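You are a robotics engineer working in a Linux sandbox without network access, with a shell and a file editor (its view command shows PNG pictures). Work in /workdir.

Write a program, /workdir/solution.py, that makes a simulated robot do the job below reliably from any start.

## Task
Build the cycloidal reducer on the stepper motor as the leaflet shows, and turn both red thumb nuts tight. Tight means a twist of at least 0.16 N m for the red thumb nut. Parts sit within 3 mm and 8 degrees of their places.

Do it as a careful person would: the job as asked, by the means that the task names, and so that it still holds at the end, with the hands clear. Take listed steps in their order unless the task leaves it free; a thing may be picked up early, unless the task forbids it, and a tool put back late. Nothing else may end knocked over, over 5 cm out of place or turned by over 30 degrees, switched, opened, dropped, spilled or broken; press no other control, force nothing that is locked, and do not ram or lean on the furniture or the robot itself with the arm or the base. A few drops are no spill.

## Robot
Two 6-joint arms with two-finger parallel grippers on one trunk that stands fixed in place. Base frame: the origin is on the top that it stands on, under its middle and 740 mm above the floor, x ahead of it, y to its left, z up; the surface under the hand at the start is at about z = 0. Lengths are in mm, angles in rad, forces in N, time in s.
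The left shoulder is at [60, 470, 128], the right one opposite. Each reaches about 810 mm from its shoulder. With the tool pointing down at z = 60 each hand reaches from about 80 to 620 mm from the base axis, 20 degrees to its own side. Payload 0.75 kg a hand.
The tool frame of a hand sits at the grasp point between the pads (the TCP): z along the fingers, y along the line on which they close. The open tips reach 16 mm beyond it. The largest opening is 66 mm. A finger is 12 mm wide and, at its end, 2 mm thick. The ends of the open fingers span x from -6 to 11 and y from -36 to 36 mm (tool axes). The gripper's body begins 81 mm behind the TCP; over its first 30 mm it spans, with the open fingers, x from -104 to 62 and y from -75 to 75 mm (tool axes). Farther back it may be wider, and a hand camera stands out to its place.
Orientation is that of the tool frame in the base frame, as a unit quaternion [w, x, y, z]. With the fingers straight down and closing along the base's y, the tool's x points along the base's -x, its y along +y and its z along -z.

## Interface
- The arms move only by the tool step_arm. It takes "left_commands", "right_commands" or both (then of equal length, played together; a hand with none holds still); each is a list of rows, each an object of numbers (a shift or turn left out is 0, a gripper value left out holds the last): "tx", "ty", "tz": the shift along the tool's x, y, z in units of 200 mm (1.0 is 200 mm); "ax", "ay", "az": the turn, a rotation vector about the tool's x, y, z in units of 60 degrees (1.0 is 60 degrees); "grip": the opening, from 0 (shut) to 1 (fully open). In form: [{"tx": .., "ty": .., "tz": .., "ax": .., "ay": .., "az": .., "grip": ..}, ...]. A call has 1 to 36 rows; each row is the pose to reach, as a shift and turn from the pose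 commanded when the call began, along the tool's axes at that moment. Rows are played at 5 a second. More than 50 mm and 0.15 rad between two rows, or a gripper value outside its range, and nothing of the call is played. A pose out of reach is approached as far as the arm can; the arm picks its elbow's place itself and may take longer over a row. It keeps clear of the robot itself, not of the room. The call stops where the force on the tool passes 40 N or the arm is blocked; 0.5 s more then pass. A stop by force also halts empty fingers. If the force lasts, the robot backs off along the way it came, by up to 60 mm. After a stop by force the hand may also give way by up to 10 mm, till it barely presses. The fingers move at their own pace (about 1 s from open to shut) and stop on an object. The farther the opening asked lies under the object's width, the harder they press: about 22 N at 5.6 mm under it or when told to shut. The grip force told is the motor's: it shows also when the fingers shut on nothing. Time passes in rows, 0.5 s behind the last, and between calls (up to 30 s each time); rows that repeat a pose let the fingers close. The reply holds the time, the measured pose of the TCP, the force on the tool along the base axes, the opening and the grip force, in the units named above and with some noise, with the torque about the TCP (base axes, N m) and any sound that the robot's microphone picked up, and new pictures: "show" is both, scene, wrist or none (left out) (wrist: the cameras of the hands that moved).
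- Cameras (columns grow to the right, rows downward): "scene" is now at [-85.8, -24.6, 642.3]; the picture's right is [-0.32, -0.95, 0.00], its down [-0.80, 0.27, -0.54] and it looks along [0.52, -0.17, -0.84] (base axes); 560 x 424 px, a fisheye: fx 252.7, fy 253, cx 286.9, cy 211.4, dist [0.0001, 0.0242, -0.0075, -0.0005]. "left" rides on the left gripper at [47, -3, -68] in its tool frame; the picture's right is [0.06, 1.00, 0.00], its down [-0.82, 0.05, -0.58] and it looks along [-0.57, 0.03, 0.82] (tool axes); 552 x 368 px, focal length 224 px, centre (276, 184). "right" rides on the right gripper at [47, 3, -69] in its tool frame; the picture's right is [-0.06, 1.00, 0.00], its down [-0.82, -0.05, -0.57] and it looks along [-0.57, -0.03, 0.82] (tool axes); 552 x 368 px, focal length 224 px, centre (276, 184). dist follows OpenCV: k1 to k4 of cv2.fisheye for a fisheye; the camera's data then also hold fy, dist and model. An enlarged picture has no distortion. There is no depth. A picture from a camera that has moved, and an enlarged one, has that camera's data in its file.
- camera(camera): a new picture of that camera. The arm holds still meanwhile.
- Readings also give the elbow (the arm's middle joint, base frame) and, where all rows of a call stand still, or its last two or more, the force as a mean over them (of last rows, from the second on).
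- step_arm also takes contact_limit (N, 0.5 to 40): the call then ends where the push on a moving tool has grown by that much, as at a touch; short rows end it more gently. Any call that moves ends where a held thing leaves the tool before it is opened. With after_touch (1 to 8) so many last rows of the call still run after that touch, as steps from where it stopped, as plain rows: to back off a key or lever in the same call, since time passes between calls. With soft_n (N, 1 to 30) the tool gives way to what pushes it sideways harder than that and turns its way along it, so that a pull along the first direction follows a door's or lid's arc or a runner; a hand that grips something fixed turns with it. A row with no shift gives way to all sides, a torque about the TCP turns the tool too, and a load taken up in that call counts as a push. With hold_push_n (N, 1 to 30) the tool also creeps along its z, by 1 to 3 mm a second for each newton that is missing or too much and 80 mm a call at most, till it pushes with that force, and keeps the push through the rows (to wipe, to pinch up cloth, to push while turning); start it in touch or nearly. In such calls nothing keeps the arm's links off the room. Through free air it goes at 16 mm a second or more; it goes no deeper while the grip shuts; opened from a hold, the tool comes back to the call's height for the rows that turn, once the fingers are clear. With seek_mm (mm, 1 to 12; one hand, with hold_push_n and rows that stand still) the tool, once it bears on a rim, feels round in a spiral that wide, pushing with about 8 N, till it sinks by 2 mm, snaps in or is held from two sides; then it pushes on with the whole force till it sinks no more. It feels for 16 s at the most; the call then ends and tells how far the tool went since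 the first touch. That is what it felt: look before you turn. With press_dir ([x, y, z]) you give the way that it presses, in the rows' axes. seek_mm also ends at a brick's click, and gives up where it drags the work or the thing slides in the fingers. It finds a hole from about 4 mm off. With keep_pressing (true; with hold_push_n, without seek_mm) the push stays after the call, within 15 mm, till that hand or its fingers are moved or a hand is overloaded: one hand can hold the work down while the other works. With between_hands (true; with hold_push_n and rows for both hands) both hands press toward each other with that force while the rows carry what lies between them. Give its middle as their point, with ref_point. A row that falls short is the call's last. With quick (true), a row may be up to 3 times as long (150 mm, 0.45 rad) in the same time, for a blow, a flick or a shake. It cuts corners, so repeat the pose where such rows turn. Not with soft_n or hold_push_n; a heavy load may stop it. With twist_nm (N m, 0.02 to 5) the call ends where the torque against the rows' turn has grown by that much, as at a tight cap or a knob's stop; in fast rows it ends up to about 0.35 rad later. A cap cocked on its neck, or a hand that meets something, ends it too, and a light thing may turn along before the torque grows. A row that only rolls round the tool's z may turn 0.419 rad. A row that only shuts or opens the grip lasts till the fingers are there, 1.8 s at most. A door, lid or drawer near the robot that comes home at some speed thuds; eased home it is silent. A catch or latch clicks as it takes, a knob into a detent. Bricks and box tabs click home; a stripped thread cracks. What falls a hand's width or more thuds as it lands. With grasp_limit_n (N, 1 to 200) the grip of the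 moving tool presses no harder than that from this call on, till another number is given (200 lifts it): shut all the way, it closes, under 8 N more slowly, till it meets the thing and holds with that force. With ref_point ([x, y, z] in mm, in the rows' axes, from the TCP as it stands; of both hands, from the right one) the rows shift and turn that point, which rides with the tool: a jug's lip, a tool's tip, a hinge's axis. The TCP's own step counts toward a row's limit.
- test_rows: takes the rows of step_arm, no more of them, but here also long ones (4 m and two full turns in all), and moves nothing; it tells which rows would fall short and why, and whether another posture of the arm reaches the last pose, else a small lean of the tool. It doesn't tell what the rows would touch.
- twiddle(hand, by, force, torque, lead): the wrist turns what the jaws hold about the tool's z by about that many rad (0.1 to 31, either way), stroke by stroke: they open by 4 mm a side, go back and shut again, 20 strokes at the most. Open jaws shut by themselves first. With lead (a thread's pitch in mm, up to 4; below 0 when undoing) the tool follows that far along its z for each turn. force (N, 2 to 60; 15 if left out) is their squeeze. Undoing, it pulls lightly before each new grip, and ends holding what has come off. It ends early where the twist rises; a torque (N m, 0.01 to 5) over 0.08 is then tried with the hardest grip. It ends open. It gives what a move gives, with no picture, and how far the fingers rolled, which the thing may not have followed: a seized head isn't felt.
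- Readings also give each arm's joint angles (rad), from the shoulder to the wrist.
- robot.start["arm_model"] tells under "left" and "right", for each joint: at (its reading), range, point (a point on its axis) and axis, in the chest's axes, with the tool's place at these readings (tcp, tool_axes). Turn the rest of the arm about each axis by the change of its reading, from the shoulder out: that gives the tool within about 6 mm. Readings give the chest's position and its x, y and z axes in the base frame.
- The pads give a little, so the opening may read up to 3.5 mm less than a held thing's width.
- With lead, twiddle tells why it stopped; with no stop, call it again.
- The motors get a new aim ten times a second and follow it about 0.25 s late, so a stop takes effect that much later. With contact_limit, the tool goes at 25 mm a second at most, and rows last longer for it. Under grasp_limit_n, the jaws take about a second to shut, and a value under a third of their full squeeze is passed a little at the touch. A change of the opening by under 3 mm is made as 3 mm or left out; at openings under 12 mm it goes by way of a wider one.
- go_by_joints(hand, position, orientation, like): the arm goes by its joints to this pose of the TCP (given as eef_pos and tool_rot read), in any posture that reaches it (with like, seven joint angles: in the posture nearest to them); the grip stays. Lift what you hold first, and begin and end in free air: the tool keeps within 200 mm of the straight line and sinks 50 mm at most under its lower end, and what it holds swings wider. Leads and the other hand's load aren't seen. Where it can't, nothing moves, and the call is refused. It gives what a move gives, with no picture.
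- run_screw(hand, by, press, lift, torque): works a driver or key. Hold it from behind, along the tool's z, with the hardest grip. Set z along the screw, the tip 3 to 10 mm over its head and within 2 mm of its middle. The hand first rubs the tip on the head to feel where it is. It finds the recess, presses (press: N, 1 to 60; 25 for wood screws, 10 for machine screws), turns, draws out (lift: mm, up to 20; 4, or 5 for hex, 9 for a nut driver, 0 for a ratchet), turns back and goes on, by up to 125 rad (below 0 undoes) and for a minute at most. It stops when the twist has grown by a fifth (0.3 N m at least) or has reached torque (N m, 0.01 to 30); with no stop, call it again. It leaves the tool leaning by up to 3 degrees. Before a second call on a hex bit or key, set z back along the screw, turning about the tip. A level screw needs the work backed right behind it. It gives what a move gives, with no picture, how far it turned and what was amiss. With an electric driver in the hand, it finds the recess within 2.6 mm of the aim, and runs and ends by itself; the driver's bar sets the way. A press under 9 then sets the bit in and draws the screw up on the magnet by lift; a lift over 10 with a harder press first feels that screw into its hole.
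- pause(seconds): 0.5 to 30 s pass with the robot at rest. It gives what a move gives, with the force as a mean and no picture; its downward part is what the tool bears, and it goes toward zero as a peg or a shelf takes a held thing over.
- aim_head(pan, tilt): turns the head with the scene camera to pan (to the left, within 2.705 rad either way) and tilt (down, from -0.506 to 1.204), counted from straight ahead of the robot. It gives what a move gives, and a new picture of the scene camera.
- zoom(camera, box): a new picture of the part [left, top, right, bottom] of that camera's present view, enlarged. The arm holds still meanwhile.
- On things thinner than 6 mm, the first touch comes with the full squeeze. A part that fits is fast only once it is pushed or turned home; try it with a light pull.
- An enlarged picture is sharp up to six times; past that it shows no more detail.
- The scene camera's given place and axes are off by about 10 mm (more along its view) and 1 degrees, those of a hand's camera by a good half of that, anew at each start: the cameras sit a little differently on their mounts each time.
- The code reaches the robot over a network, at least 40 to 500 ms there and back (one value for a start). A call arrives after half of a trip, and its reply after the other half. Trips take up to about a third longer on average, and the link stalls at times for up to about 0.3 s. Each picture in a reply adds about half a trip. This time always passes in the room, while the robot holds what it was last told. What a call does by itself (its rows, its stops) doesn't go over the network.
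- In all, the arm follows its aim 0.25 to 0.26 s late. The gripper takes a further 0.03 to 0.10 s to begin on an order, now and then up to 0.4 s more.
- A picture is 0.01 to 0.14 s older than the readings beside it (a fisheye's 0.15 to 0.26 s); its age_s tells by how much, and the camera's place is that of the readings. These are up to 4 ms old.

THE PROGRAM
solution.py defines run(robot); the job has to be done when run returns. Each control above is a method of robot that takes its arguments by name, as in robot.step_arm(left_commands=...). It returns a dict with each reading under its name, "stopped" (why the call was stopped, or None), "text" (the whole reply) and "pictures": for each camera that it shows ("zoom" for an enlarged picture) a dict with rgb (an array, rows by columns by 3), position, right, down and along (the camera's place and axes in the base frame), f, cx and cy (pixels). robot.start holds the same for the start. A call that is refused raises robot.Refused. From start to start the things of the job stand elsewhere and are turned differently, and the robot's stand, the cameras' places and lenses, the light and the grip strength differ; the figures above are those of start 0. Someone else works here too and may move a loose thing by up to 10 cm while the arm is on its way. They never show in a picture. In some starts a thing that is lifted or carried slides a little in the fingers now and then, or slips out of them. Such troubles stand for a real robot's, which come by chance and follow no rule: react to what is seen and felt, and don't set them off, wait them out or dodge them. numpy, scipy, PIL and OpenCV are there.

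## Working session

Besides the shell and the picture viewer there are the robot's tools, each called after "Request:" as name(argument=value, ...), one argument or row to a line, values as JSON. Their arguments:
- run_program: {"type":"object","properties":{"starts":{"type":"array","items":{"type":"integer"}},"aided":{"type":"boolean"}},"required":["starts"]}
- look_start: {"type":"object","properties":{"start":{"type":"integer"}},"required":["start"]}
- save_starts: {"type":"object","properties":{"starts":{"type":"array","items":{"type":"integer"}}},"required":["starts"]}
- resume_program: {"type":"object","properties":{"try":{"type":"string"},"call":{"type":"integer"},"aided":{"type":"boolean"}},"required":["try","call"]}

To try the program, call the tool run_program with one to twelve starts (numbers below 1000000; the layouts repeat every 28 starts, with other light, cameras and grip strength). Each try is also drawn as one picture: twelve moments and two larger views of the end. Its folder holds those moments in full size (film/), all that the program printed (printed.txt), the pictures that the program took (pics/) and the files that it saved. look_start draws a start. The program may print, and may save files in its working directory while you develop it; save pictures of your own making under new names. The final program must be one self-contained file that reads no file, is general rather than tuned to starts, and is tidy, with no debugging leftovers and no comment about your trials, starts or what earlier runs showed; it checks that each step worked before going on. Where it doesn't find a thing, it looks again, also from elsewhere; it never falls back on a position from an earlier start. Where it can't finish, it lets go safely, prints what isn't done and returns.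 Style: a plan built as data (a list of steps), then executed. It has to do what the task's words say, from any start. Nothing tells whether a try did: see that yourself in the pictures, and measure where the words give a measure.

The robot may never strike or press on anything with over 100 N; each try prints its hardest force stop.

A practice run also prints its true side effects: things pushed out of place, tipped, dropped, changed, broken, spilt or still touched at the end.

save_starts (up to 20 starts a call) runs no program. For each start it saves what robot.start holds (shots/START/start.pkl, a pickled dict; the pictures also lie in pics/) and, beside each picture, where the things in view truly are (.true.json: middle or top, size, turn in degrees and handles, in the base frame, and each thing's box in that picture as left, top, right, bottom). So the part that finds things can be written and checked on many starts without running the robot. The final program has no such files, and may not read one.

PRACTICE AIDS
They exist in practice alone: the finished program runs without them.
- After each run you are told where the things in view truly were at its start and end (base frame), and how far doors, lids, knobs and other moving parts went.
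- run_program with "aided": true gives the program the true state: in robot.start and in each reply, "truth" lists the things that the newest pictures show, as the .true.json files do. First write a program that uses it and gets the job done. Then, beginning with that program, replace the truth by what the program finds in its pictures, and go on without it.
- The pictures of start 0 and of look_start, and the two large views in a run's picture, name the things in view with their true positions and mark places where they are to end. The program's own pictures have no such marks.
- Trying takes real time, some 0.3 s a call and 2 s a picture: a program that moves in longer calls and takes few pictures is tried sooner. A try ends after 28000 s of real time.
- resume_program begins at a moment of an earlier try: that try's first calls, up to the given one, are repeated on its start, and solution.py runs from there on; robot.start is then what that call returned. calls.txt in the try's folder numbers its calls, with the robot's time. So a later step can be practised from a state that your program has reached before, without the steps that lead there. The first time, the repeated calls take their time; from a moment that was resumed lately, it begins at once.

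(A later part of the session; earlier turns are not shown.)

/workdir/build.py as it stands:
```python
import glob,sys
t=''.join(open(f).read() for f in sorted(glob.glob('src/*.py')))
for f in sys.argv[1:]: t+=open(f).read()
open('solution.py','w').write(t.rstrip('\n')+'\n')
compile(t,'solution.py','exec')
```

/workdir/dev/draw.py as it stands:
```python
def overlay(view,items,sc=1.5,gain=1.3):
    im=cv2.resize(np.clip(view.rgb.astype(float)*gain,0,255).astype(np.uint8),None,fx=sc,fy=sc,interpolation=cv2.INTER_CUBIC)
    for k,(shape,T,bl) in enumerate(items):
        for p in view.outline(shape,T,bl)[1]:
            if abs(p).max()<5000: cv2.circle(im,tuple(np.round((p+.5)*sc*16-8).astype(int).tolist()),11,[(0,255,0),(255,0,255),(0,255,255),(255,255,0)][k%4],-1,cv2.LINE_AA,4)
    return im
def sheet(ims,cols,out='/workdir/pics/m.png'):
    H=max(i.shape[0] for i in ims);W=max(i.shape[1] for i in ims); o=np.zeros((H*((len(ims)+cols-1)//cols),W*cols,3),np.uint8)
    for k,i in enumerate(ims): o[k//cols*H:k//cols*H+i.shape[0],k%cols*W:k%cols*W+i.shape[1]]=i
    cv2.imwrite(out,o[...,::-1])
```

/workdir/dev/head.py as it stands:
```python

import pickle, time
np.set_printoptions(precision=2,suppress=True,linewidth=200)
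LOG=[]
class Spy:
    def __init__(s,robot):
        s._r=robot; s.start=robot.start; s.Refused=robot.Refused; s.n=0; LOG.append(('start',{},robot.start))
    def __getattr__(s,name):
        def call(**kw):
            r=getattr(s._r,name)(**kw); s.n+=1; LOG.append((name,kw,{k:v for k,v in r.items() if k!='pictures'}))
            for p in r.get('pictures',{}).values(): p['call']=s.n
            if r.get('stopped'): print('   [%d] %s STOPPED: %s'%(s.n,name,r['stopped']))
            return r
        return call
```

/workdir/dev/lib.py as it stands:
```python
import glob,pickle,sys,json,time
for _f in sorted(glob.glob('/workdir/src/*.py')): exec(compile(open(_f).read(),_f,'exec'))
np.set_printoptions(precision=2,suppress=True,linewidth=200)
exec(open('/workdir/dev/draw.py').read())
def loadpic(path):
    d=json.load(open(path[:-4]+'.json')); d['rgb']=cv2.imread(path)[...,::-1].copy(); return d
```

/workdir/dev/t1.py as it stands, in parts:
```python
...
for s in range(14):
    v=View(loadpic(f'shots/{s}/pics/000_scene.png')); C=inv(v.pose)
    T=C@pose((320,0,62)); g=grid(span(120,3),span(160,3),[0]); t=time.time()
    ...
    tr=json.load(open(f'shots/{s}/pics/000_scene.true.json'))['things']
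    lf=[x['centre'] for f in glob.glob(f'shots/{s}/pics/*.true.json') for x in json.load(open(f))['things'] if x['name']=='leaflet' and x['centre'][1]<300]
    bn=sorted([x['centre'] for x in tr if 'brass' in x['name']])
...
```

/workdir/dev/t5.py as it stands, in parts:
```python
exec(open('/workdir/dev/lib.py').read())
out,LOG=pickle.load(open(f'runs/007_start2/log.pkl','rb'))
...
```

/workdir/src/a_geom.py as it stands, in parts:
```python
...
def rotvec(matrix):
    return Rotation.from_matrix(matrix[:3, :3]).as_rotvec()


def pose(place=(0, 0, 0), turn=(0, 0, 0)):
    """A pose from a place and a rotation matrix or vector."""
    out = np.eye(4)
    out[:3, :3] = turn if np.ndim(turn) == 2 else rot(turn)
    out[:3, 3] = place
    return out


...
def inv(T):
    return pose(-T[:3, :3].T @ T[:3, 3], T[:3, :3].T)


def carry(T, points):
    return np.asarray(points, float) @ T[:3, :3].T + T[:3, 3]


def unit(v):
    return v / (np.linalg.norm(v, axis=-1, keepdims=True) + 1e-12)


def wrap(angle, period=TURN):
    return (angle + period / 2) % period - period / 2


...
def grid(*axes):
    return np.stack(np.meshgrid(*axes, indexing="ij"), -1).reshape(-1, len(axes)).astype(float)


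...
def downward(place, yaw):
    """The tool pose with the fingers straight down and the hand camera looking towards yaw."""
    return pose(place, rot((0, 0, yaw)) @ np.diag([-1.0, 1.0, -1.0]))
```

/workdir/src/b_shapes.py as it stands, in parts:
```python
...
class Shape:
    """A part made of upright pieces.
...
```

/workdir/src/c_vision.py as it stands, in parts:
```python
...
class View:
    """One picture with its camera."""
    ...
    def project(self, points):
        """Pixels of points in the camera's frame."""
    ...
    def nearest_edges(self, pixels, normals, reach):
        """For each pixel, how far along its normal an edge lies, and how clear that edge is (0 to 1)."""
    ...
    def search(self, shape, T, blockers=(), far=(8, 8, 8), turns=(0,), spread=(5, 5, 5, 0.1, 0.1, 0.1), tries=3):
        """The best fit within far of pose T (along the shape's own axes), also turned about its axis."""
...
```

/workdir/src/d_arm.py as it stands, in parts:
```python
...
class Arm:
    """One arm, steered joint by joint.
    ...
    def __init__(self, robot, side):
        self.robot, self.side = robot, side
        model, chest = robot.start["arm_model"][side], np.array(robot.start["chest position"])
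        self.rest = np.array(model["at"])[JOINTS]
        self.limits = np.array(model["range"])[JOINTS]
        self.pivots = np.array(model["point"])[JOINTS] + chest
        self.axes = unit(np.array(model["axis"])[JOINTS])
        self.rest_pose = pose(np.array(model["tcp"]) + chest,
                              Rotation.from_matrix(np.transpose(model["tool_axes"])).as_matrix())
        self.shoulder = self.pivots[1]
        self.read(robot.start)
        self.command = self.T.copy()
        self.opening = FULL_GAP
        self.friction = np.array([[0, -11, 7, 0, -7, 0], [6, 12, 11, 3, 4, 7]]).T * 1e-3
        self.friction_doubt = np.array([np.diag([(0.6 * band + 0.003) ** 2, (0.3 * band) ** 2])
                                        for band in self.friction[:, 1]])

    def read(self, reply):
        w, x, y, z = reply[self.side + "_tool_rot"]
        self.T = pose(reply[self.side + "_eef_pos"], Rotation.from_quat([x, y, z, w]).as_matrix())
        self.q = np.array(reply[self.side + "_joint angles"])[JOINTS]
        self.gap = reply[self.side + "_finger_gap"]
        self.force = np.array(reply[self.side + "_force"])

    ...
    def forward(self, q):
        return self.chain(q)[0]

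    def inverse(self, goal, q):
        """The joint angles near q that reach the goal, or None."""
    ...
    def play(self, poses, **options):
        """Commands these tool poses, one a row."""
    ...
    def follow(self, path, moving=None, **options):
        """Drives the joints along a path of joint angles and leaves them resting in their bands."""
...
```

View /workdir/pics/m.png

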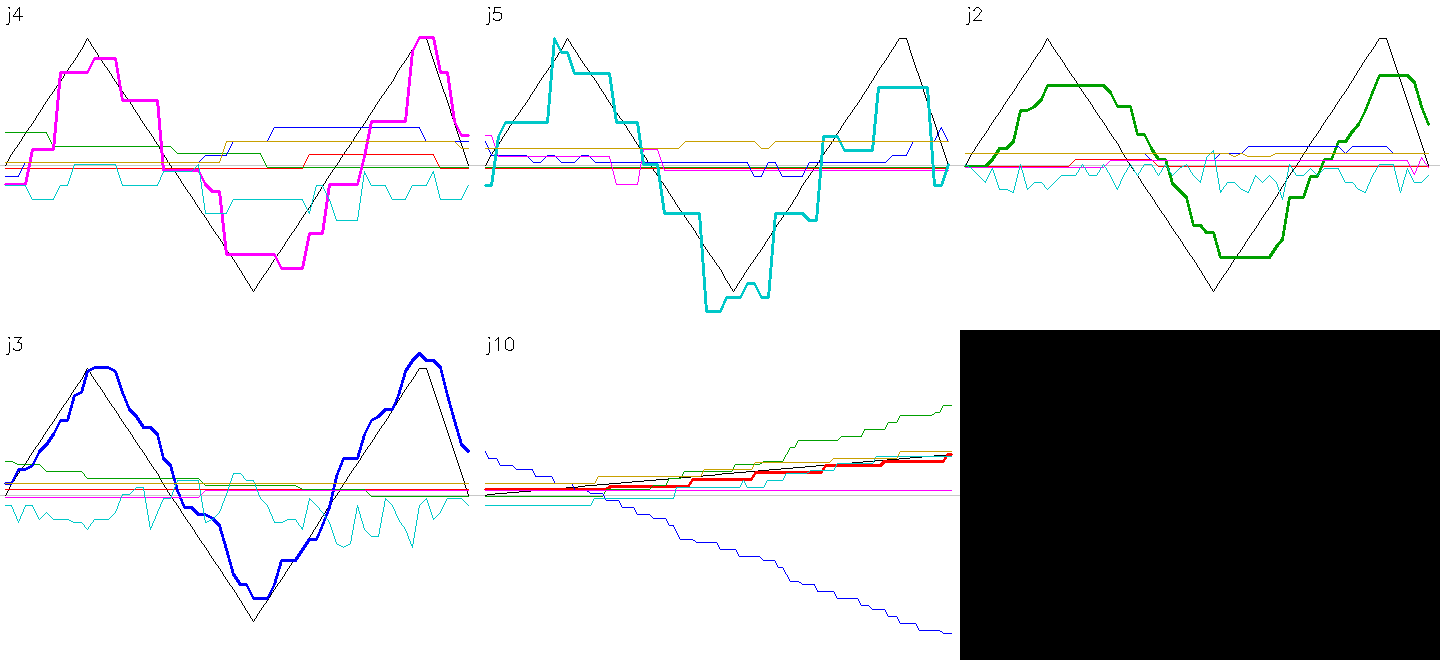

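```bash
cd /workdir
grep -l -i "block" runs/*/printed.txt; cat > dev/t6.py <<'EOF'
exec(open('/workdir/dev/lib.py').read())
ims=[]
for s in range(14):
    seen={}
    for f in glob.glob(f'shots/{s}/pics/*.true.json'):
        for t in json.load(open(f))['things']: seen[(t['name'],tuple(t['centre']))]=t
    L=[t for t in seen.values() if t['name']=='leaflet' and abs(t['centre'][1])<200]
    P=[t for t in seen.values() if t['name'] in('roller','lobed disc','output flange','cover','red thumb nut')]
    b=[t['centre'] for t in seen.values() if t['name']=='brass thumb nut']
    d=[min(np.hypot(t['centre'][0]-60,t['centre'][1]-y) for y in(470,-470)) for t in P]
    txt=''
    if L:
        c=np.array(L[0]['centre'][:2]); a=np.radians(L[0]['yaw']+90); n=np.array([np.cos(a),np.sin(a)])
        g=[(round(-96-(np.array(t['centre'][:2])-c)@n),t['name'][:4],round((np.array(t['centre'][:2])-c)@(-n[1],n[0]))) for t in P]
        txt='leaf %s %s'%(c,sorted(g)[:2])
    print(s,len(P),'brass',b[:1],'near %.0f %s far %.0f %s'%(min(d),P[np.argmin(d)]['name'][:4]+str(P[np.argmin(d)]['centre'][:2]),max(d),P[np.argmax(d)]['name'][:4]),txt)
    v=View(loadpic(f'shots/{s}/pics/000_scene.png'))
    if s<6:
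        g=grid(np.arange(800,-200,-2.5),np.arange(500,-900,-2.5),[0]); px=v.project(carry(inv(v.pose),g)).reshape(400,560,2).astype(np.float32)
        im=cv2.remap(v.rgb,px,None,cv2.INTER_LINEAR)
        for y in range(-800,500,100): cv2.line(im,(int((500-y)/2.5),390),(int((500-y)/2.5),400),(255,0,0)); cv2.putText(im,str(y//100),(int((500-y)/2.5)-8,385),0,.4,(255,0,0))
        cv2.putText(im,str(s),(5,20),0,.6,(255,255,0)); ims.append(im)
sheet(ims,3)
st=pickle.load(open('shots/0/start.pkl','rb')); print(st['arm_model']['right'])
EOF
python3 dev/t6.py
```

```text
runs/004_start5/printed.txt
0 10 brass [[265.0, 325.0, 7.0]] near 172 red [88.0, -300.0] far 560 roll leaf [552. -62.] [(37, 'roll', 107), (73, 'red ', -78)]
1 11 brass [[315.0, 375.0, 7.0]] near 270 lobe[207.0, 243.0] far 583 roll leaf [567.  36.] [(-11, 'roll', 264), (35, 'red ', -302)]
2 7 brass [[265.0, 325.0, 7.0]] near 308 cove[302.0, -280.0] far 510 roll leaf [548. -13.] [(79, 'roll', 77), (115, 'red ', -136)]
3 7 brass [[265.0, 375.0, 7.0]] near 296 red [171.0, -196.0] far 527 roll leaf [566.  38.] [(58, 'roll', -115), (72, 'lobe', 171)]
4 9 brass [[315.0, 375.0, 7.0]] near 307 roll[190.0, 192.0] far 585 lobe leaf [611. -36.] [(69, 'outp', 166), (87, 'lobe', 32)]
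5 10 brass [[315.0, 275.0, 7.0]] near 219 outp[68.0, -251.0] far 532 red  
6 11 brass [[315.0, 375.0, 7.0]] near 264 red [76.0, -206.0] far 553 roll leaf [577. -52.] [(53, 'roll', -17), (99, 'lobe', 213)]
7 11 brass [[255.0, 325.0, 7.0]] near 295 red [244.0, -240.0] far 571 roll leaf [609. -80.] [(105, 'roll', 63), (139, 'cove', -165)]
8 8 brass [[265.0, 375.0, 7.0]] near 263 red [202.0, -249.0] far 564 red  leaf [557. -19.] [(38, 'red ', -15), (52, 'roll', 186)]
9 9 brass [[265.0, 375.0, 7.0]] near 255 outp[80.0, -216.0] far 573 roll leaf [566.  53.] [(73, 'roll', -57), (76, 'roll', 100)]
10 11 brass [[265.0, 375.0, 7.0]] near 256 red [286.0, -349.0] far 564 roll leaf [568.  52.] [(49, 'roll', -11), (67, 'roll', 95)]
11 9 brass [[255.0, 325.0, 7.0]] near 345 roll[237.0, 174.0] far 594 outp leaf [601. -61.] [(68, 'outp', 76), (73, 'roll', -59)]
12 10 brass [[315.0, 375.0, 7.0]] near 243 cove[212.0, -281.0] far 586 roll leaf [562.  83.] [(30, 'roll', -104), (76, 'outp', -174)]
13 9 brass [[265.0, 375.0, 7.0]] near 194 red [120.0, -286.0] far 526 roll leaf [545. -49.] [(45, 'roll', -31), (49, 'roll', 232)]
{'at': [0.87389, 0.09861, 0.0, 1.36939, 0.00052, 1.69594, 0.8676], 'range': [[-3.05433, 3.05433], [-1.81514, 1.22173], [0.0, 0.0], [0.03491, 3.10669], [-3.05433, 3.05433], [-1.8326, 2.19911], [-3.05433, 3.05433]], 'point': [[60.0, -470.0, -48.0], [60.0, -470.0, 0.0], [60.0, -470.0, 0.0], [117.0, -401.9, 292.7], [244.7, -249.4, 313.3], [308.5, -173.1, 323.5], [307.0, -174.9, 218.8]], 'axis': [[0.0, 0.0, 1.0], [-0.7668, 0.6419, 0.0], [0.0, 0.0, 0.0], [-0.7668, 0.6419, 0.0], [0.6385, 0.7627, 0.1027], [-0.7668, 0.6419, 0.0005], [-0.0147, -0.0167, -0.9998]], 'slides': [False, False, False, False, False, False, False], 'tcp': [305.7, -176.5, 123.8], 'tool_axes': [[-0.9999, -0.0054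, 0.014], [-0.0056, 0.9998, -0.0166], [-0.0139, -0.0167, -0.9998]]}
```

View /workdir/pics/m.png

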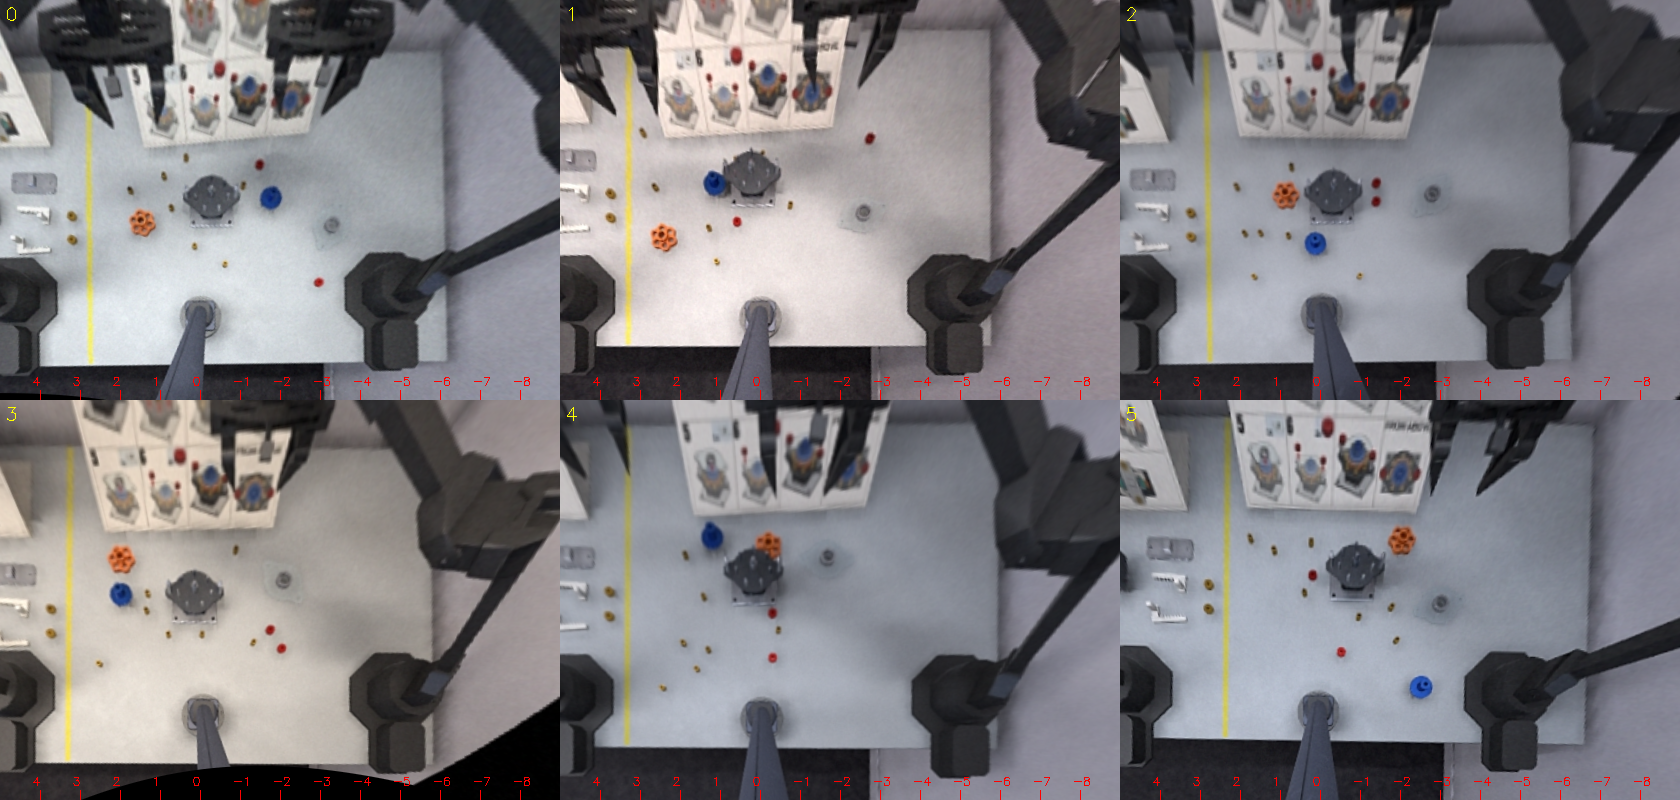

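```bash
cd /workdir
python3 - <<'EOF'
import pickle
for r in ('005_start5','005_start0'):
    d=pickle.load(open(f'runs/{r}/log.pkl','rb'))
    print(type(d),len(d))
    out=d[0] if isinstance(d,tuple) else d
    print([(o.get('tag'),o.get('side')) if isinstance(o,dict) else type(o) for o in out]); print(out[0].keys())
EOF
ls runs/005_start5/pics | grep png | tr '\n' ' '
```

```text
<class 'list'> 42
[('', 'left'), ('', 'right'), ('', 'right'), ('fing', 'scene'), ('body', 'scene'), ('', 'right'), ('fing', 'scene'), ('body', 'scene'), ('', 'right'), ('fing', 'scene'), ('body', 'scene'), ('', 'right'), ('', 'left'), ('', 'right'), ('gap', 'right'), ('', 'left'), ('gap', 'left'), ('', 'right'), ('gap', 'right'), ('', 'left'), ('gap', 'left'), ('', 'right'), ('gap', 'right'), ('', 'left'), ('gap', 'left'), ('', 'right'), ('gap', 'right'), ('', 'left'), ('gap', 'left'), ('', 'right'), ('gap', 'right'), ('', 'left'), ('gap', 'left'), ('', 'right'), ('gap', 'right'), ('', 'left'), ('gap', 'left'), ('', 'right'), ('gap', 'right'), ('', 'left'), ('gap', 'left'), ('', 'right')]
dict_keys(['kind', 'side', 'pc', 'Rc', 'r', 'tag'])
<class 'list'> 42
[('', 'left'), ('', 'right'), ('', 'right'), ('fing', 'scene'), ('body', 'scene'), ('', 'right'), ('fing', 'scene'), ('body', 'scene'), ('', 'right'), ('fing', 'scene'), ('body', 'scene'), ('', 'right'), ('', 'left'), ('', 'right'), ('gap', 'right'), ('', 'left'), ('gap', 'left'), ('', 'right'), ('gap', 'right'), ('', 'left'), ('gap', 'left'), ('', 'right'), ('gap', 'right'), ('', 'left'), ('gap', 'left'), ('', 'right'), ('gap', 'right'), ('', 'left'), ('gap', 'left'), ('', 'right'), ('gap', 'right'), ('', 'left'), ('gap', 'left'), ('', 'right'), ('gap', 'right'), ('', 'left'), ('gap', 'left'), ('', 'right'), ('gap', 'right'), ('', 'left'),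 ('gap', 'left'), ('', 'right')]
dict_keys(['kind', 'side', 'pc', 'Rc', 'r', 'tag'])
000_left.png 000_right.png 000_scene.png 003_scene.png 005_zoom.png 006_zoom.png 009_zoom.png 010_zoom.png 012_zoom.png 013_zoom.png 019_right.png 021_left.png 023_right.png 026_left.png 028_right.png 030_left.png 033_right.png 035_left.png 037_right.png 040_left.png 042_right.png 044_left.png 047_right.png 049_left.png 
```

```bash
cd /workdir && cat > dev/t7.py <<'EOF'
exec(open('/workdir/dev/lib.py').read())
ims=[]
for r in ('005_start5','005_start0'):
    d=pickle.load(open(f'runs/{r}/log.pkl','rb')); T=None
    for o in d:
        if 'right_tool_rot' in o['r']:
            w,x,y,z=o['r']['right_tool_rot']; T=pose(o['r']['right_eef_pos'],Rotation.from_quat([x,y,z,w]).as_matrix())
        if o['tag']=='body':
            p=list(o['r']['pictures'].values())[0]; v=View(p); C=inv(v.pose)@T; eye=inv(C)[:3,3]
            ax=0 if abs(eye[1])>abs(eye[0]) else 1
            u=np.arange(-160,160,.6); zz=np.arange(-230,40,.6); g=grid(zz,u)
            P=np.zeros((len(g),3)); P[:,2]=g[:,0]; P[:,ax]=g[:,1]
            im=cv2.remap(v.rgb,v.project(carry(C,P)).reshape(len(zz),len(u),2).astype(np.float32),None,cv2.INTER_CUBIC)
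            im=np.clip((im/255.)**.55*255,0,255).astype(np.uint8)
            for k in range(-150,160,25):
                c=int((k+160)/.6); im[::6,c]=(255,0,0); cv2.putText(im,str(k),(c-10,445),0,.33,(255,0,0))
            for k in range(-225,40,25):
                c=int((k+230)/.6); im[c,::6]=(255,0,0); cv2.putText(im,str(k),(0,c),0,.33,(255,0,0))
            cv2.putText(im,'xy'[ax]+' eye %s'%np.round(eye),(30,15),0,.5,(255,255,0)); ims.append(im)
sheet(ims,3)
EOF
python3 dev/t7.py
```

```text
Traceback (most recent call last):
  File "/workdir/dev/t7.py", line 9, in <module>
    p=list(o['r']['pictures'].values())[0]; v=View(p); C=inv(v.pose)@T; eye=inv(C)[:3,3]
      ~~~~~~~~~~~~~~~~~~~~~~~~~~~~~~~~~^^^
IndexError: list index out of range
```

View /workdir/pics/m.png

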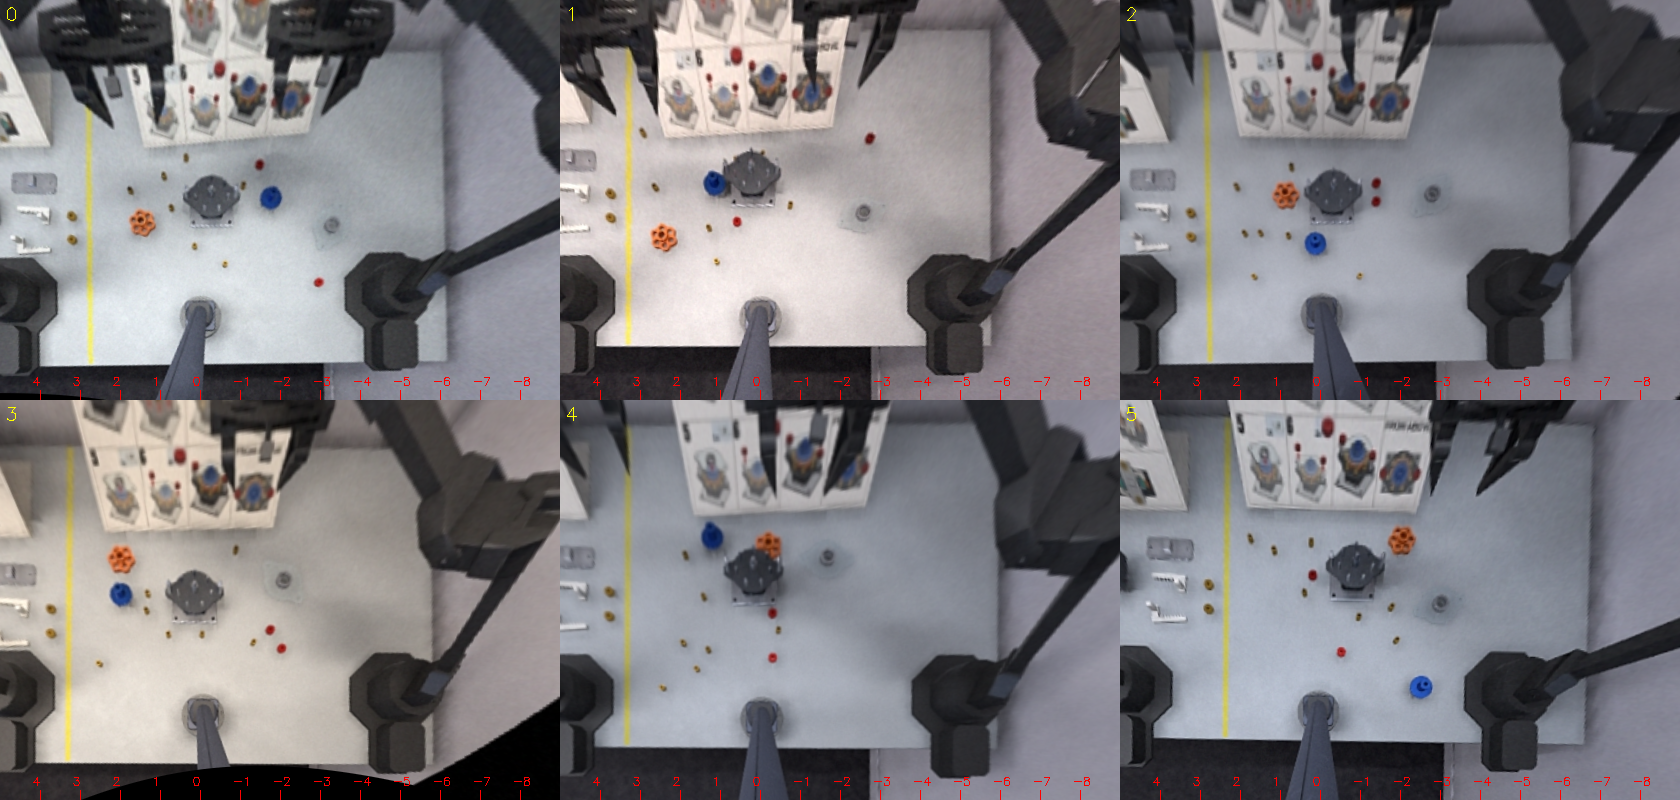

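```bash
cd /workdir && python3 - <<'EOF'
import pickle
d=pickle.load(open(f'runs/005_start5/log.pkl','rb'))
for o in d[2:6]+d[13:16]: print(o['kind'],o['side'],o['tag'],list(o['r'].keys())[:30], type(o['r'].get('pictures')))
EOF
sed -i "s/p=list(o\['r'\]\['pictures'\].values())\[0\]/p=loadpic(next(files))/; s/; T=None/; T=None; files=iter(sorted(glob.glob(f'runs\/{r}\/pics\/*zoom.png'))[1::2])/" dev/t7.py && python3 dev/t7.py
```

```text
step right  ['stopped', 'text', 't', 'left_eef_pos', 'left_tool_rot', 'left_force', 'left_mean force', 'left_wrist_torque', 'left_finger_gap', 'left_grasp_force', 'left_joint angles', 'left_elbow', 'right_eef_pos', 'right_tool_rot', 'right_force', 'right_mean force', 'right_wrist_torque', 'right_finger_gap', 'right_grasp_force', 'right_joint angles', 'right_elbow', "right joints allow a turn about the tool's z of", 'chest position', 'chest axes', 'head pan, tilt'] <class 'NoneType'>
pic scene fing ['stopped', 'text', 't', 'left_eef_pos', 'left_tool_rot', 'left_force', 'left_mean force', 'left_wrist_torque', 'left_finger_gap', 'left_grasp_force', 'left_joint angles', 'left_elbow', 'right_eef_pos', 'right_tool_rot', 'right_force', 'right_mean force', 'right_wrist_torque', 'right_finger_gap', 'right_grasp_force', 'right_joint angles', 'right_elbow', "right joints allow a turn about the tool's z of", 'chest position', 'chest axes', 'head pan, tilt', 'pictures'] <class 'dict'>
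pic scene body ['stopped', 'text', 't', 'left_eef_pos', 'left_tool_rot', 'left_force', 'left_mean force', 'left_wrist_torque', 'left_finger_gap', 'left_grasp_force', 'left_joint angles', 'left_elbow', 'right_eef_pos', 'right_tool_rot', 'right_force', 'right_mean force', 'right_wrist_torque', 'right_finger_gap', 'right_grasp_force', 'right_joint angles', 'right_elbow', "right joints allow a turn about the tool's z of", 'chest position', 'chest axes', 'head pan, tilt', 'pictures'] <class 'dict'>
step right  ['stopped', 'text', 't', 'left_eef_pos', 'left_tool_rot', 'left_force', 'left_mean force', 'left_wrist_torque', 'left_finger_gap', 'left_grasp_force', 'left_joint angles', 'left_elbow', 'right_eef_pos', 'right_tool_rot', 'right_force', 'right_mean force', 'right_wrist_torque', 'right_finger_gap', 'right_grasp_force', 'right_joint angles', 'right_elbow', "right joints allow a turn about the tool's z of", 'chest position', 'chest axes', 'head pan, tilt'] <class 'NoneType'>
step right  ['stopped', 'text', 't', 'left_eef_pos', 'left_tool_rot', 'left_force', 'left_mean force', 'left_wrist_torque', 'left_finger_gap', 'left_grasp_force', 'left_joint angles', 'left_elbow', 'right_eef_pos', 'right_tool_rot', 'right_force', 'right_mean force', 'right_wrist_torque', 'right_finger_gap', 'right_grasp_force', 'right_joint angles', 'right_elbow', "right joints allow a turn about the tool's z of", 'chest position', 'chest axes', 'head pan, tilt'] <class 'NoneType'>
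pic right gap ['stopped', 'text', 't', 'left_eef_pos', 'left_tool_rot', 'left_force', 'left_mean force', 'left_wrist_torque', 'left_finger_gap', 'left_grasp_force', 'left_joint angles', 'left_elbow', 'right_eef_pos', 'right_tool_rot', 'right_force', 'right_mean force', 'right_wrist_torque', 'right_finger_gap', 'right_grasp_force', 'right_joint angles', 'right_elbow', "right joints allow a turn about the tool's z of", 'chest position', 'chest axes', 'head pan, tilt', 'pictures'] <class 'dict'>
step left  ['stopped', 'text', 't', 'left_eef_pos', 'left_tool_rot', 'left_force', 'left_mean force', 'left_wrist_torque', 'left_finger_gap', 'left_grasp_force', 'left_joint angles', 'left_elbow', 'right_eef_pos', 'right_tool_rot', 'right_force', 'right_mean force', 'right_wrist_torque', 'right_finger_gap', 'right_grasp_force', 'right_joint angles', 'right_elbow', "left joints allow a turn about the tool's z of", 'chest position', 'chest axes', 'head pan, tilt'] <class 'NoneType'>
```

View /workdir/pics/m.png

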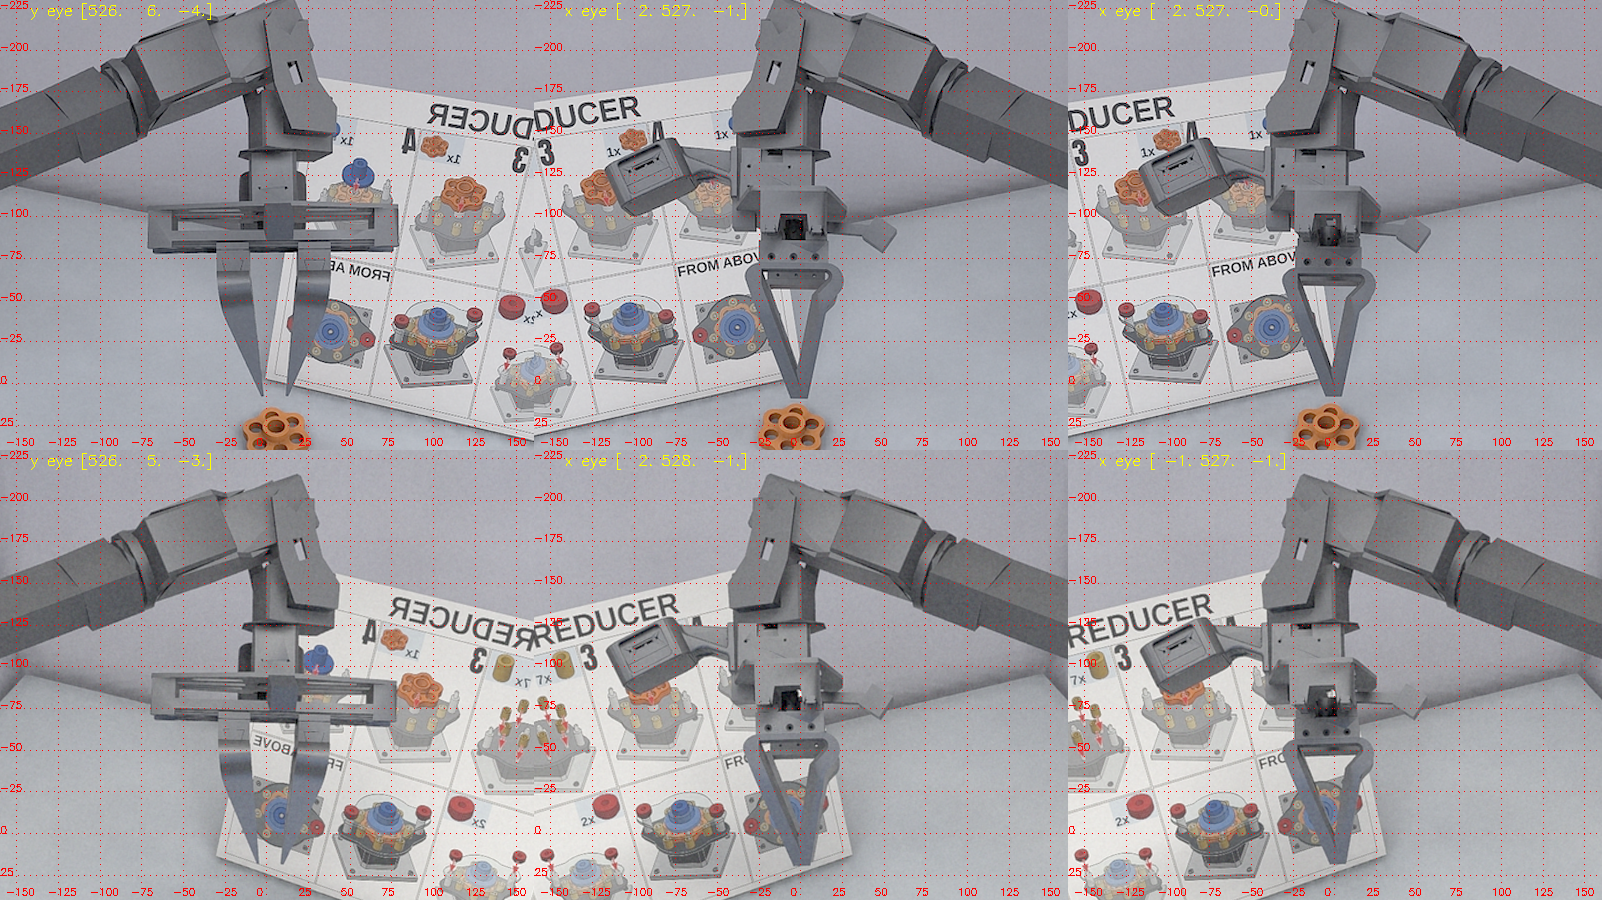

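```bash
cd /workdir
cat > dev/t8.py <<'EOF'
exec(open('/workdir/dev/lib.py').read())
ims=[]
for r,fs in (('005_start5',('019_right','033_right','042_right')),('005_start0',('019_right','021_left','035_left'))):
    for f in fs:
        fn=sorted(glob.glob(f'runs/{r}/pics/*{f[4:]}.png'),key=lambda n:abs(int(n.split('/')[-1][:3])-int(f[:3])))[0]
        ims.append(np.clip((loadpic(fn)['rgb']/255.)**.7*255,0,255).astype(np.uint8))
sheet(ims,3)
EOF
python3 dev/t8.py
```

```text
(no output)
```

View /workdir/pics/m.png

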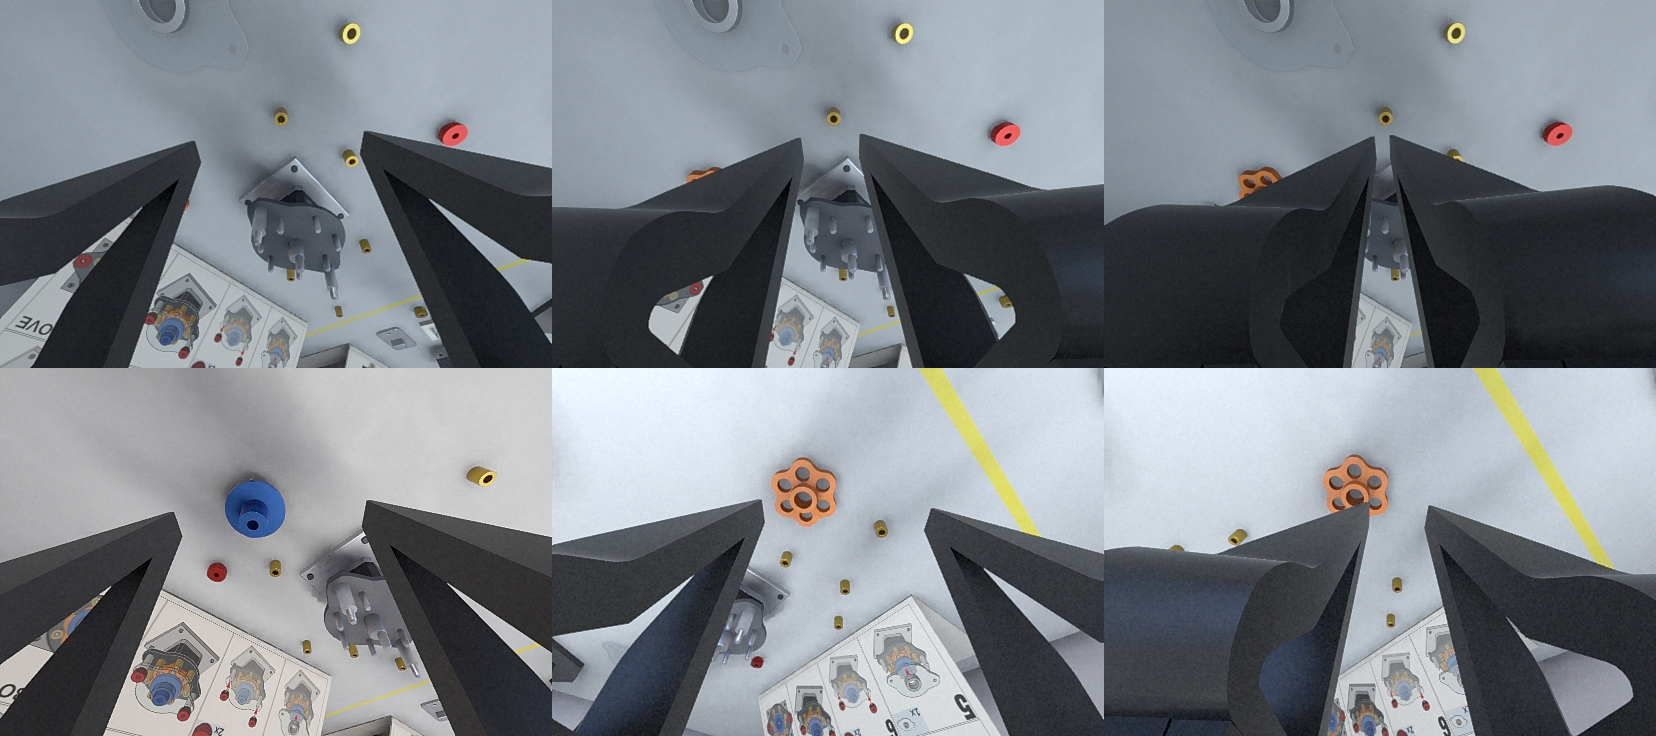

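```bash
cd /workdir && cat > dev/t9.py <<'EOF'
exec(open('/workdir/dev/lib.py').read())
from scipy.optimize import least_squares
obs=[]
for r in ('005_start5','005_start0'):
    d=pickle.load(open(f'runs/{r}/log.pkl','rb'))
    for side in ('left','right'):
        files=sorted(glob.glob(f'runs/{r}/pics/*{side}.png'))[1:]
        for f,o in zip(files,[o for o in d if o['tag']=='gap' and o['side']==side]):
            w,x,y,z=o['r'][side+'_tool_rot']; T=pose(o['r'][side+'_eef_pos'],Rotation.from_quat([x,y,z,w]).as_matrix())
            v=View(loadpic(f)); g=o['r'][side+'_finger_gap']
            if g>10: obs.append(dict(v=v,C=inv(v.pose)@T,g=g,k=(r,side)))
keys=sorted({o['k'] for o in obs})
def lines(p,g):
    w,e,t,a,b,c,d=p; L=[]
    for s in (1,-1):
        m=np.array([1,s,1]); A=np.array([w,g/2+t,16]); B=np.array([w,g/2+e,16]); C=np.array([-w,g/2+e,16])
        L+=[(A*m,(A+30*np.array([a,b,-1]))*m),(B*m,C*m),(C*m,(C+30*np.array([c,d,-1]))*m)]
    return np.array(L)
p=np.array([5,0,2,.175,.44,-.39,.07]); cam={}
for k in keys:
    o=[o for o in obs if o['k']==k][0]
    f=o['v'].search(Shape(lines=lines(p,o['g']),pitch=1.0),o['C'],far=(13,13,13),spread=(5,5,5,.01,.01,.01)); D=inv(o['C'])@f.T
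    cam[k]=np.r_[D[:3,3],rotvec(D)]; print(k,o['g'],f.share,cam[k],inv(o['C'])[:3,3])
x=np.r_[p,np.concatenate([cam[k] for k in keys])]
fr=np.linspace(.1,.95,14)[:,None,None]
def proj(x,o):
    L=lines(x[:7],o['g']); c=x[7+6*keys.index(o['k']):][:6]; T=o['C']@pose(c[:3],c[3:])
    P=(L[:,0]+fr*(L[:,1]-L[:,0])).reshape(-1,3); D=np.tile(L[:,1]-L[:,0],(14,1))
    px=o['v'].project(carry(T,P)); al=unit(o['v'].project(carry(T,P+.001*D))-px); return px,np.c_[al[:,1],-al[:,0]]
for reach in (7,5,3,3,2):
    G=[]
    for o in obs:
        px,n=proj(x,o); off,cl=o['v'].nearest_edges(px,n,reach); G.append((px+off[:,None]*n,cl))
    def res(x):
        out=[]
        for o,(g,cl) in zip(obs,G):
            px,n=proj(x,o); out.append(((px-g)*n).sum(1)*cl)
        return np.r_[np.concatenate(out),(x[7:].reshape(-1,6)[:,3:]/.01*.3).ravel()]
    s=least_squares(res,x,loss='cauchy',f_scale=.4); x=s.x; print(reach,np.round(x[:7],3).tolist(),np.median(abs(s.fun)))
print(np.c_[x[7:].reshape(-1,6)[:,:3],np.degrees(x[7:].reshape(-1,6)[:,3:])])
for o in obs:
    f=o['v'].search(Shape(lines=lines(x[:7],o['g']),pitch=1.0),o['C'],far=(13,13,13),spread=(5,5,5,.01,.01,.01)); D=inv(o['C'])@f.T
    print(o['k'],o['g'],'%.2f'%f.share,D[:3,3],np.degrees(rotvec(D)))
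EOF
python3 dev/t9.py
```

```text
('005_start0', 'left') 65.9 0.8028124 [ 7.54  7.25 -5.62  0.01 -0.03 -0.  ] [ 45.69  -2.4  -69.17]
('005_start0', 'right') 65.9 0.7495653 [ 9.79 -3.49 -9.43 -0.01 -0.02 -0.02] [ 46.79   3.16 -69.12]
('005_start5', 'left') 65.9 0.83241284 [-0.16  1.9  -2.57  0.01 -0.02 -0.01] [ 46.54  -2.52 -69.24]
('005_start5', 'right') 65.9 0.81239337 [ 8.27  2.3  -4.74  0.   -0.02  0.  ] [ 47.12   3.4  -68.88]
7 [4.753, -0.116, 2.837, 0.204, 0.432, -0.363, 0.103] 0.16299493740999468
5 [4.803, -0.1, 2.637, 0.205, 0.44, -0.355, 0.102] 0.1626889672577851
3 [4.806, -0.096, 2.647, 0.206, 0.438, -0.354, 0.101] 0.1637776717001304
3 [4.808, -0.096, 2.634, 0.205, 0.439, -0.354, 0.101] 0.1629667280134755
2 [4.808, -0.095, 2.642, 0.205, 0.438, -0.353, 0.101] 0.16098826276616612
[[  6.83   6.77  -3.49  -0.83  -0.3   -0.82]
 [ 10.7   -0.74 -13.88   0.59   0.11   0.37]
 [ -1.21   1.93  -0.77   0.44   0.16  -0.39]
 [  7.38   1.85  -3.2   -0.83   0.17  -0.46]]
('005_start5', 'left') 65.9 1.00 [-1.21  2.01 -0.86] [ 0.48  0.17 -0.34]
('005_start5', 'left') 46.1 1.00 [-1.24  1.94 -0.67] [ 0.6   0.11 -0.26]
('005_start5', 'left') 33.0 1.00 [-0.96  1.89 -0.96] [ 0.54  0.14 -0.19]
('005_start5', 'left') 23.0 0.97 [-0.97  2.01 -1.24] [ 0.5   0.11 -0.22]
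('005_start5', 'left') 13.1 1.00 [-1.05  1.98 -1.42] [ 0.5   0.02 -0.2 ]
('005_start5', 'right') 65.9 1.00 [ 7.37  2.   -3.11] [-0.49  0.23 -0.27]
('005_start5', 'right') 45.8 1.00 [ 7.47  1.98 -3.36] [-0.58  0.23 -0.25]
('005_start5', 'right') 33.0 1.00 [ 7.32  1.87 -2.98] [-0.6   0.08 -0.34]
('005_start5', 'right') 23.0 1.00 [ 7.24  1.89 -2.99] [-0.73  0.07 -0.35]
('005_start5', 'right') 12.8 0.97 [ 7.47  1.86 -4.5 ] [-0.51  0.04 -0.42]
('005_start0', 'left') 65.9 1.00 [ 6.56  7.08 -3.83] [-0.34 -0.27 -0.58]
('005_start0', 'left') 46.1 1.00 [ 6.79  6.99 -3.47] [-0.41 -0.23 -0.46]
('005_start0', 'left') 33.0 0.99 [ 7.21  6.71 -3.8 ] [-0.33 -0.19 -0.54]
('005_start0', 'left') 23.0 0.99 [ 7.28  6.56 -4.03] [-0.43 -0.28 -0.47]
('005_start0', 'left') 13.1 0.99 [ 6.91  6.95 -3.68] [-0.4  -0.29 -0.26]
('005_start0', 'right') 65.9 0.78 [ 8.81 -3.73 -7.59] [-0.21  0.   -0.92]
('005_start0', 'right') 46.1 0.99 [ 10.55  -1.2  -13.41] [-0.15  0.23 -0.16]
('005_start0', 'right') 33.0 1.00 [ 10.49  -1.29 -13.5 ] [-0.15  0.2  -0.2 ]
('005_start0', 'right') 23.0 1.00 [ 10.75  -0.76 -13.8 ] [-0.05  0.12 -0.21]
('005_start0', 'right') 13.1 1.00 [ 10.41  -0.85 -12.97] [-0.    0.24 -0.1 ]
```

```bash
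cd /workdir
cat > dev/x3.py <<'EOF'
def go(a,T,n=None):
    q0=a.q.copy(); seed=q0.copy()
    q=a.inverse(T,seed); q[5]=wrap(q[5])
    n=n or int(max(np.linalg.norm(T[:3,3]-a.T[:3,3])/25,abs(q-q0).max()/.07))+1
    a.follow([q0+(q-q0)*f for f in np.arange(1,n+1)/n]); return q
def run(robot):
    robot=Spy(robot); A={s:Arm(robot,s) for s in ('left','right')}; out=[]
    go(A['left'],downward((280,400,280),0))
    a=A['right']; P0=np.array((300,-20,170.)); go(a,downward(P0,0.5)); rng=np.random.default_rng(0)
    a.lead=np.array([a.friction[:,0]-a.friction[:,1],a.friction[:,0]+a.friction[:,1]]); a.qc=a.inverse(a.command,a.q)
    def move(T,V):
        q=a.inverse(T,a.q)
        if V=='relax': a.follow([(a.q+q)/2,q]); a.qc=a.inverse(a.command,a.q); return
        d=q-a.q; mv=abs(d)>.0011; s=(d>0)*1; ld=a.lead[s,np.arange(6)]
        qc=np.where(mv,q+ld,a.qc); h=np.where(mv,qc-d/2,a.qc); w=np.array([0,0,0,0,0,1.])
        rows=[h,qc,qc]
        if V=='wig': rows=[h,qc+.08*w,qc-.08*w,qc,qc]
        if V=='slow': rows=[np.where(mv,qc-d*f,a.qc) for f in (.8,.6,.4,.2,0,0)]
        if V=='one': rows=[qc,qc]
        q0=a.q.copy(); a.play([a.forward(r) for r in rows]); a.qc=qc
        for j in range(6):
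            if mv[j] and not(V=='wig' and j==5):
                new=qc[j]-a.q[j]
                if abs(a.q[j]-q0[j])<.001: new+=np.sign(d[j])*.001
                a.lead[s[j],j]+=.3*(new-a.lead[s[j],j])
    for rep in range(14):
        for V in ('relax','keep','wig','slow','one'):
            P=P0+np.r_[rng.normal(size=2)*2,0]; E=[]
            for z in (18,8,4,0):
                T=downward(P+(0,0,z),0.5); move(T,V); F=a.forward(a.q); E.append(np.r_[F[:3,3]-T[:3,3],(a.q-a.inverse(T,a.q))*1e3])
            out.append((V,rep,np.array(E)))
    u=unit(P0[:2]-a.shoulder[:2])
    for V in ('relax','keep','wig','slow','one'):
        E=np.array([e for v,r,e in out if v==V and r>1]); E[...,:2]=E[...,:2]@np.array([u,(-u[1],u[0])]).T
        print(V,'rms rad/tan/z',np.sqrt((E[:,1:,:3]**2).mean(0)).ravel(),'q',np.sqrt((E[:,2:,3:]**2).mean((0,1))))
    print(a.lead*1e3)
    pickle.dump((out,LOG),open('log.pkl','wb'))
EOF
python3 build.py dev/head.py dev/x3.py
```

```text
(no output)
```

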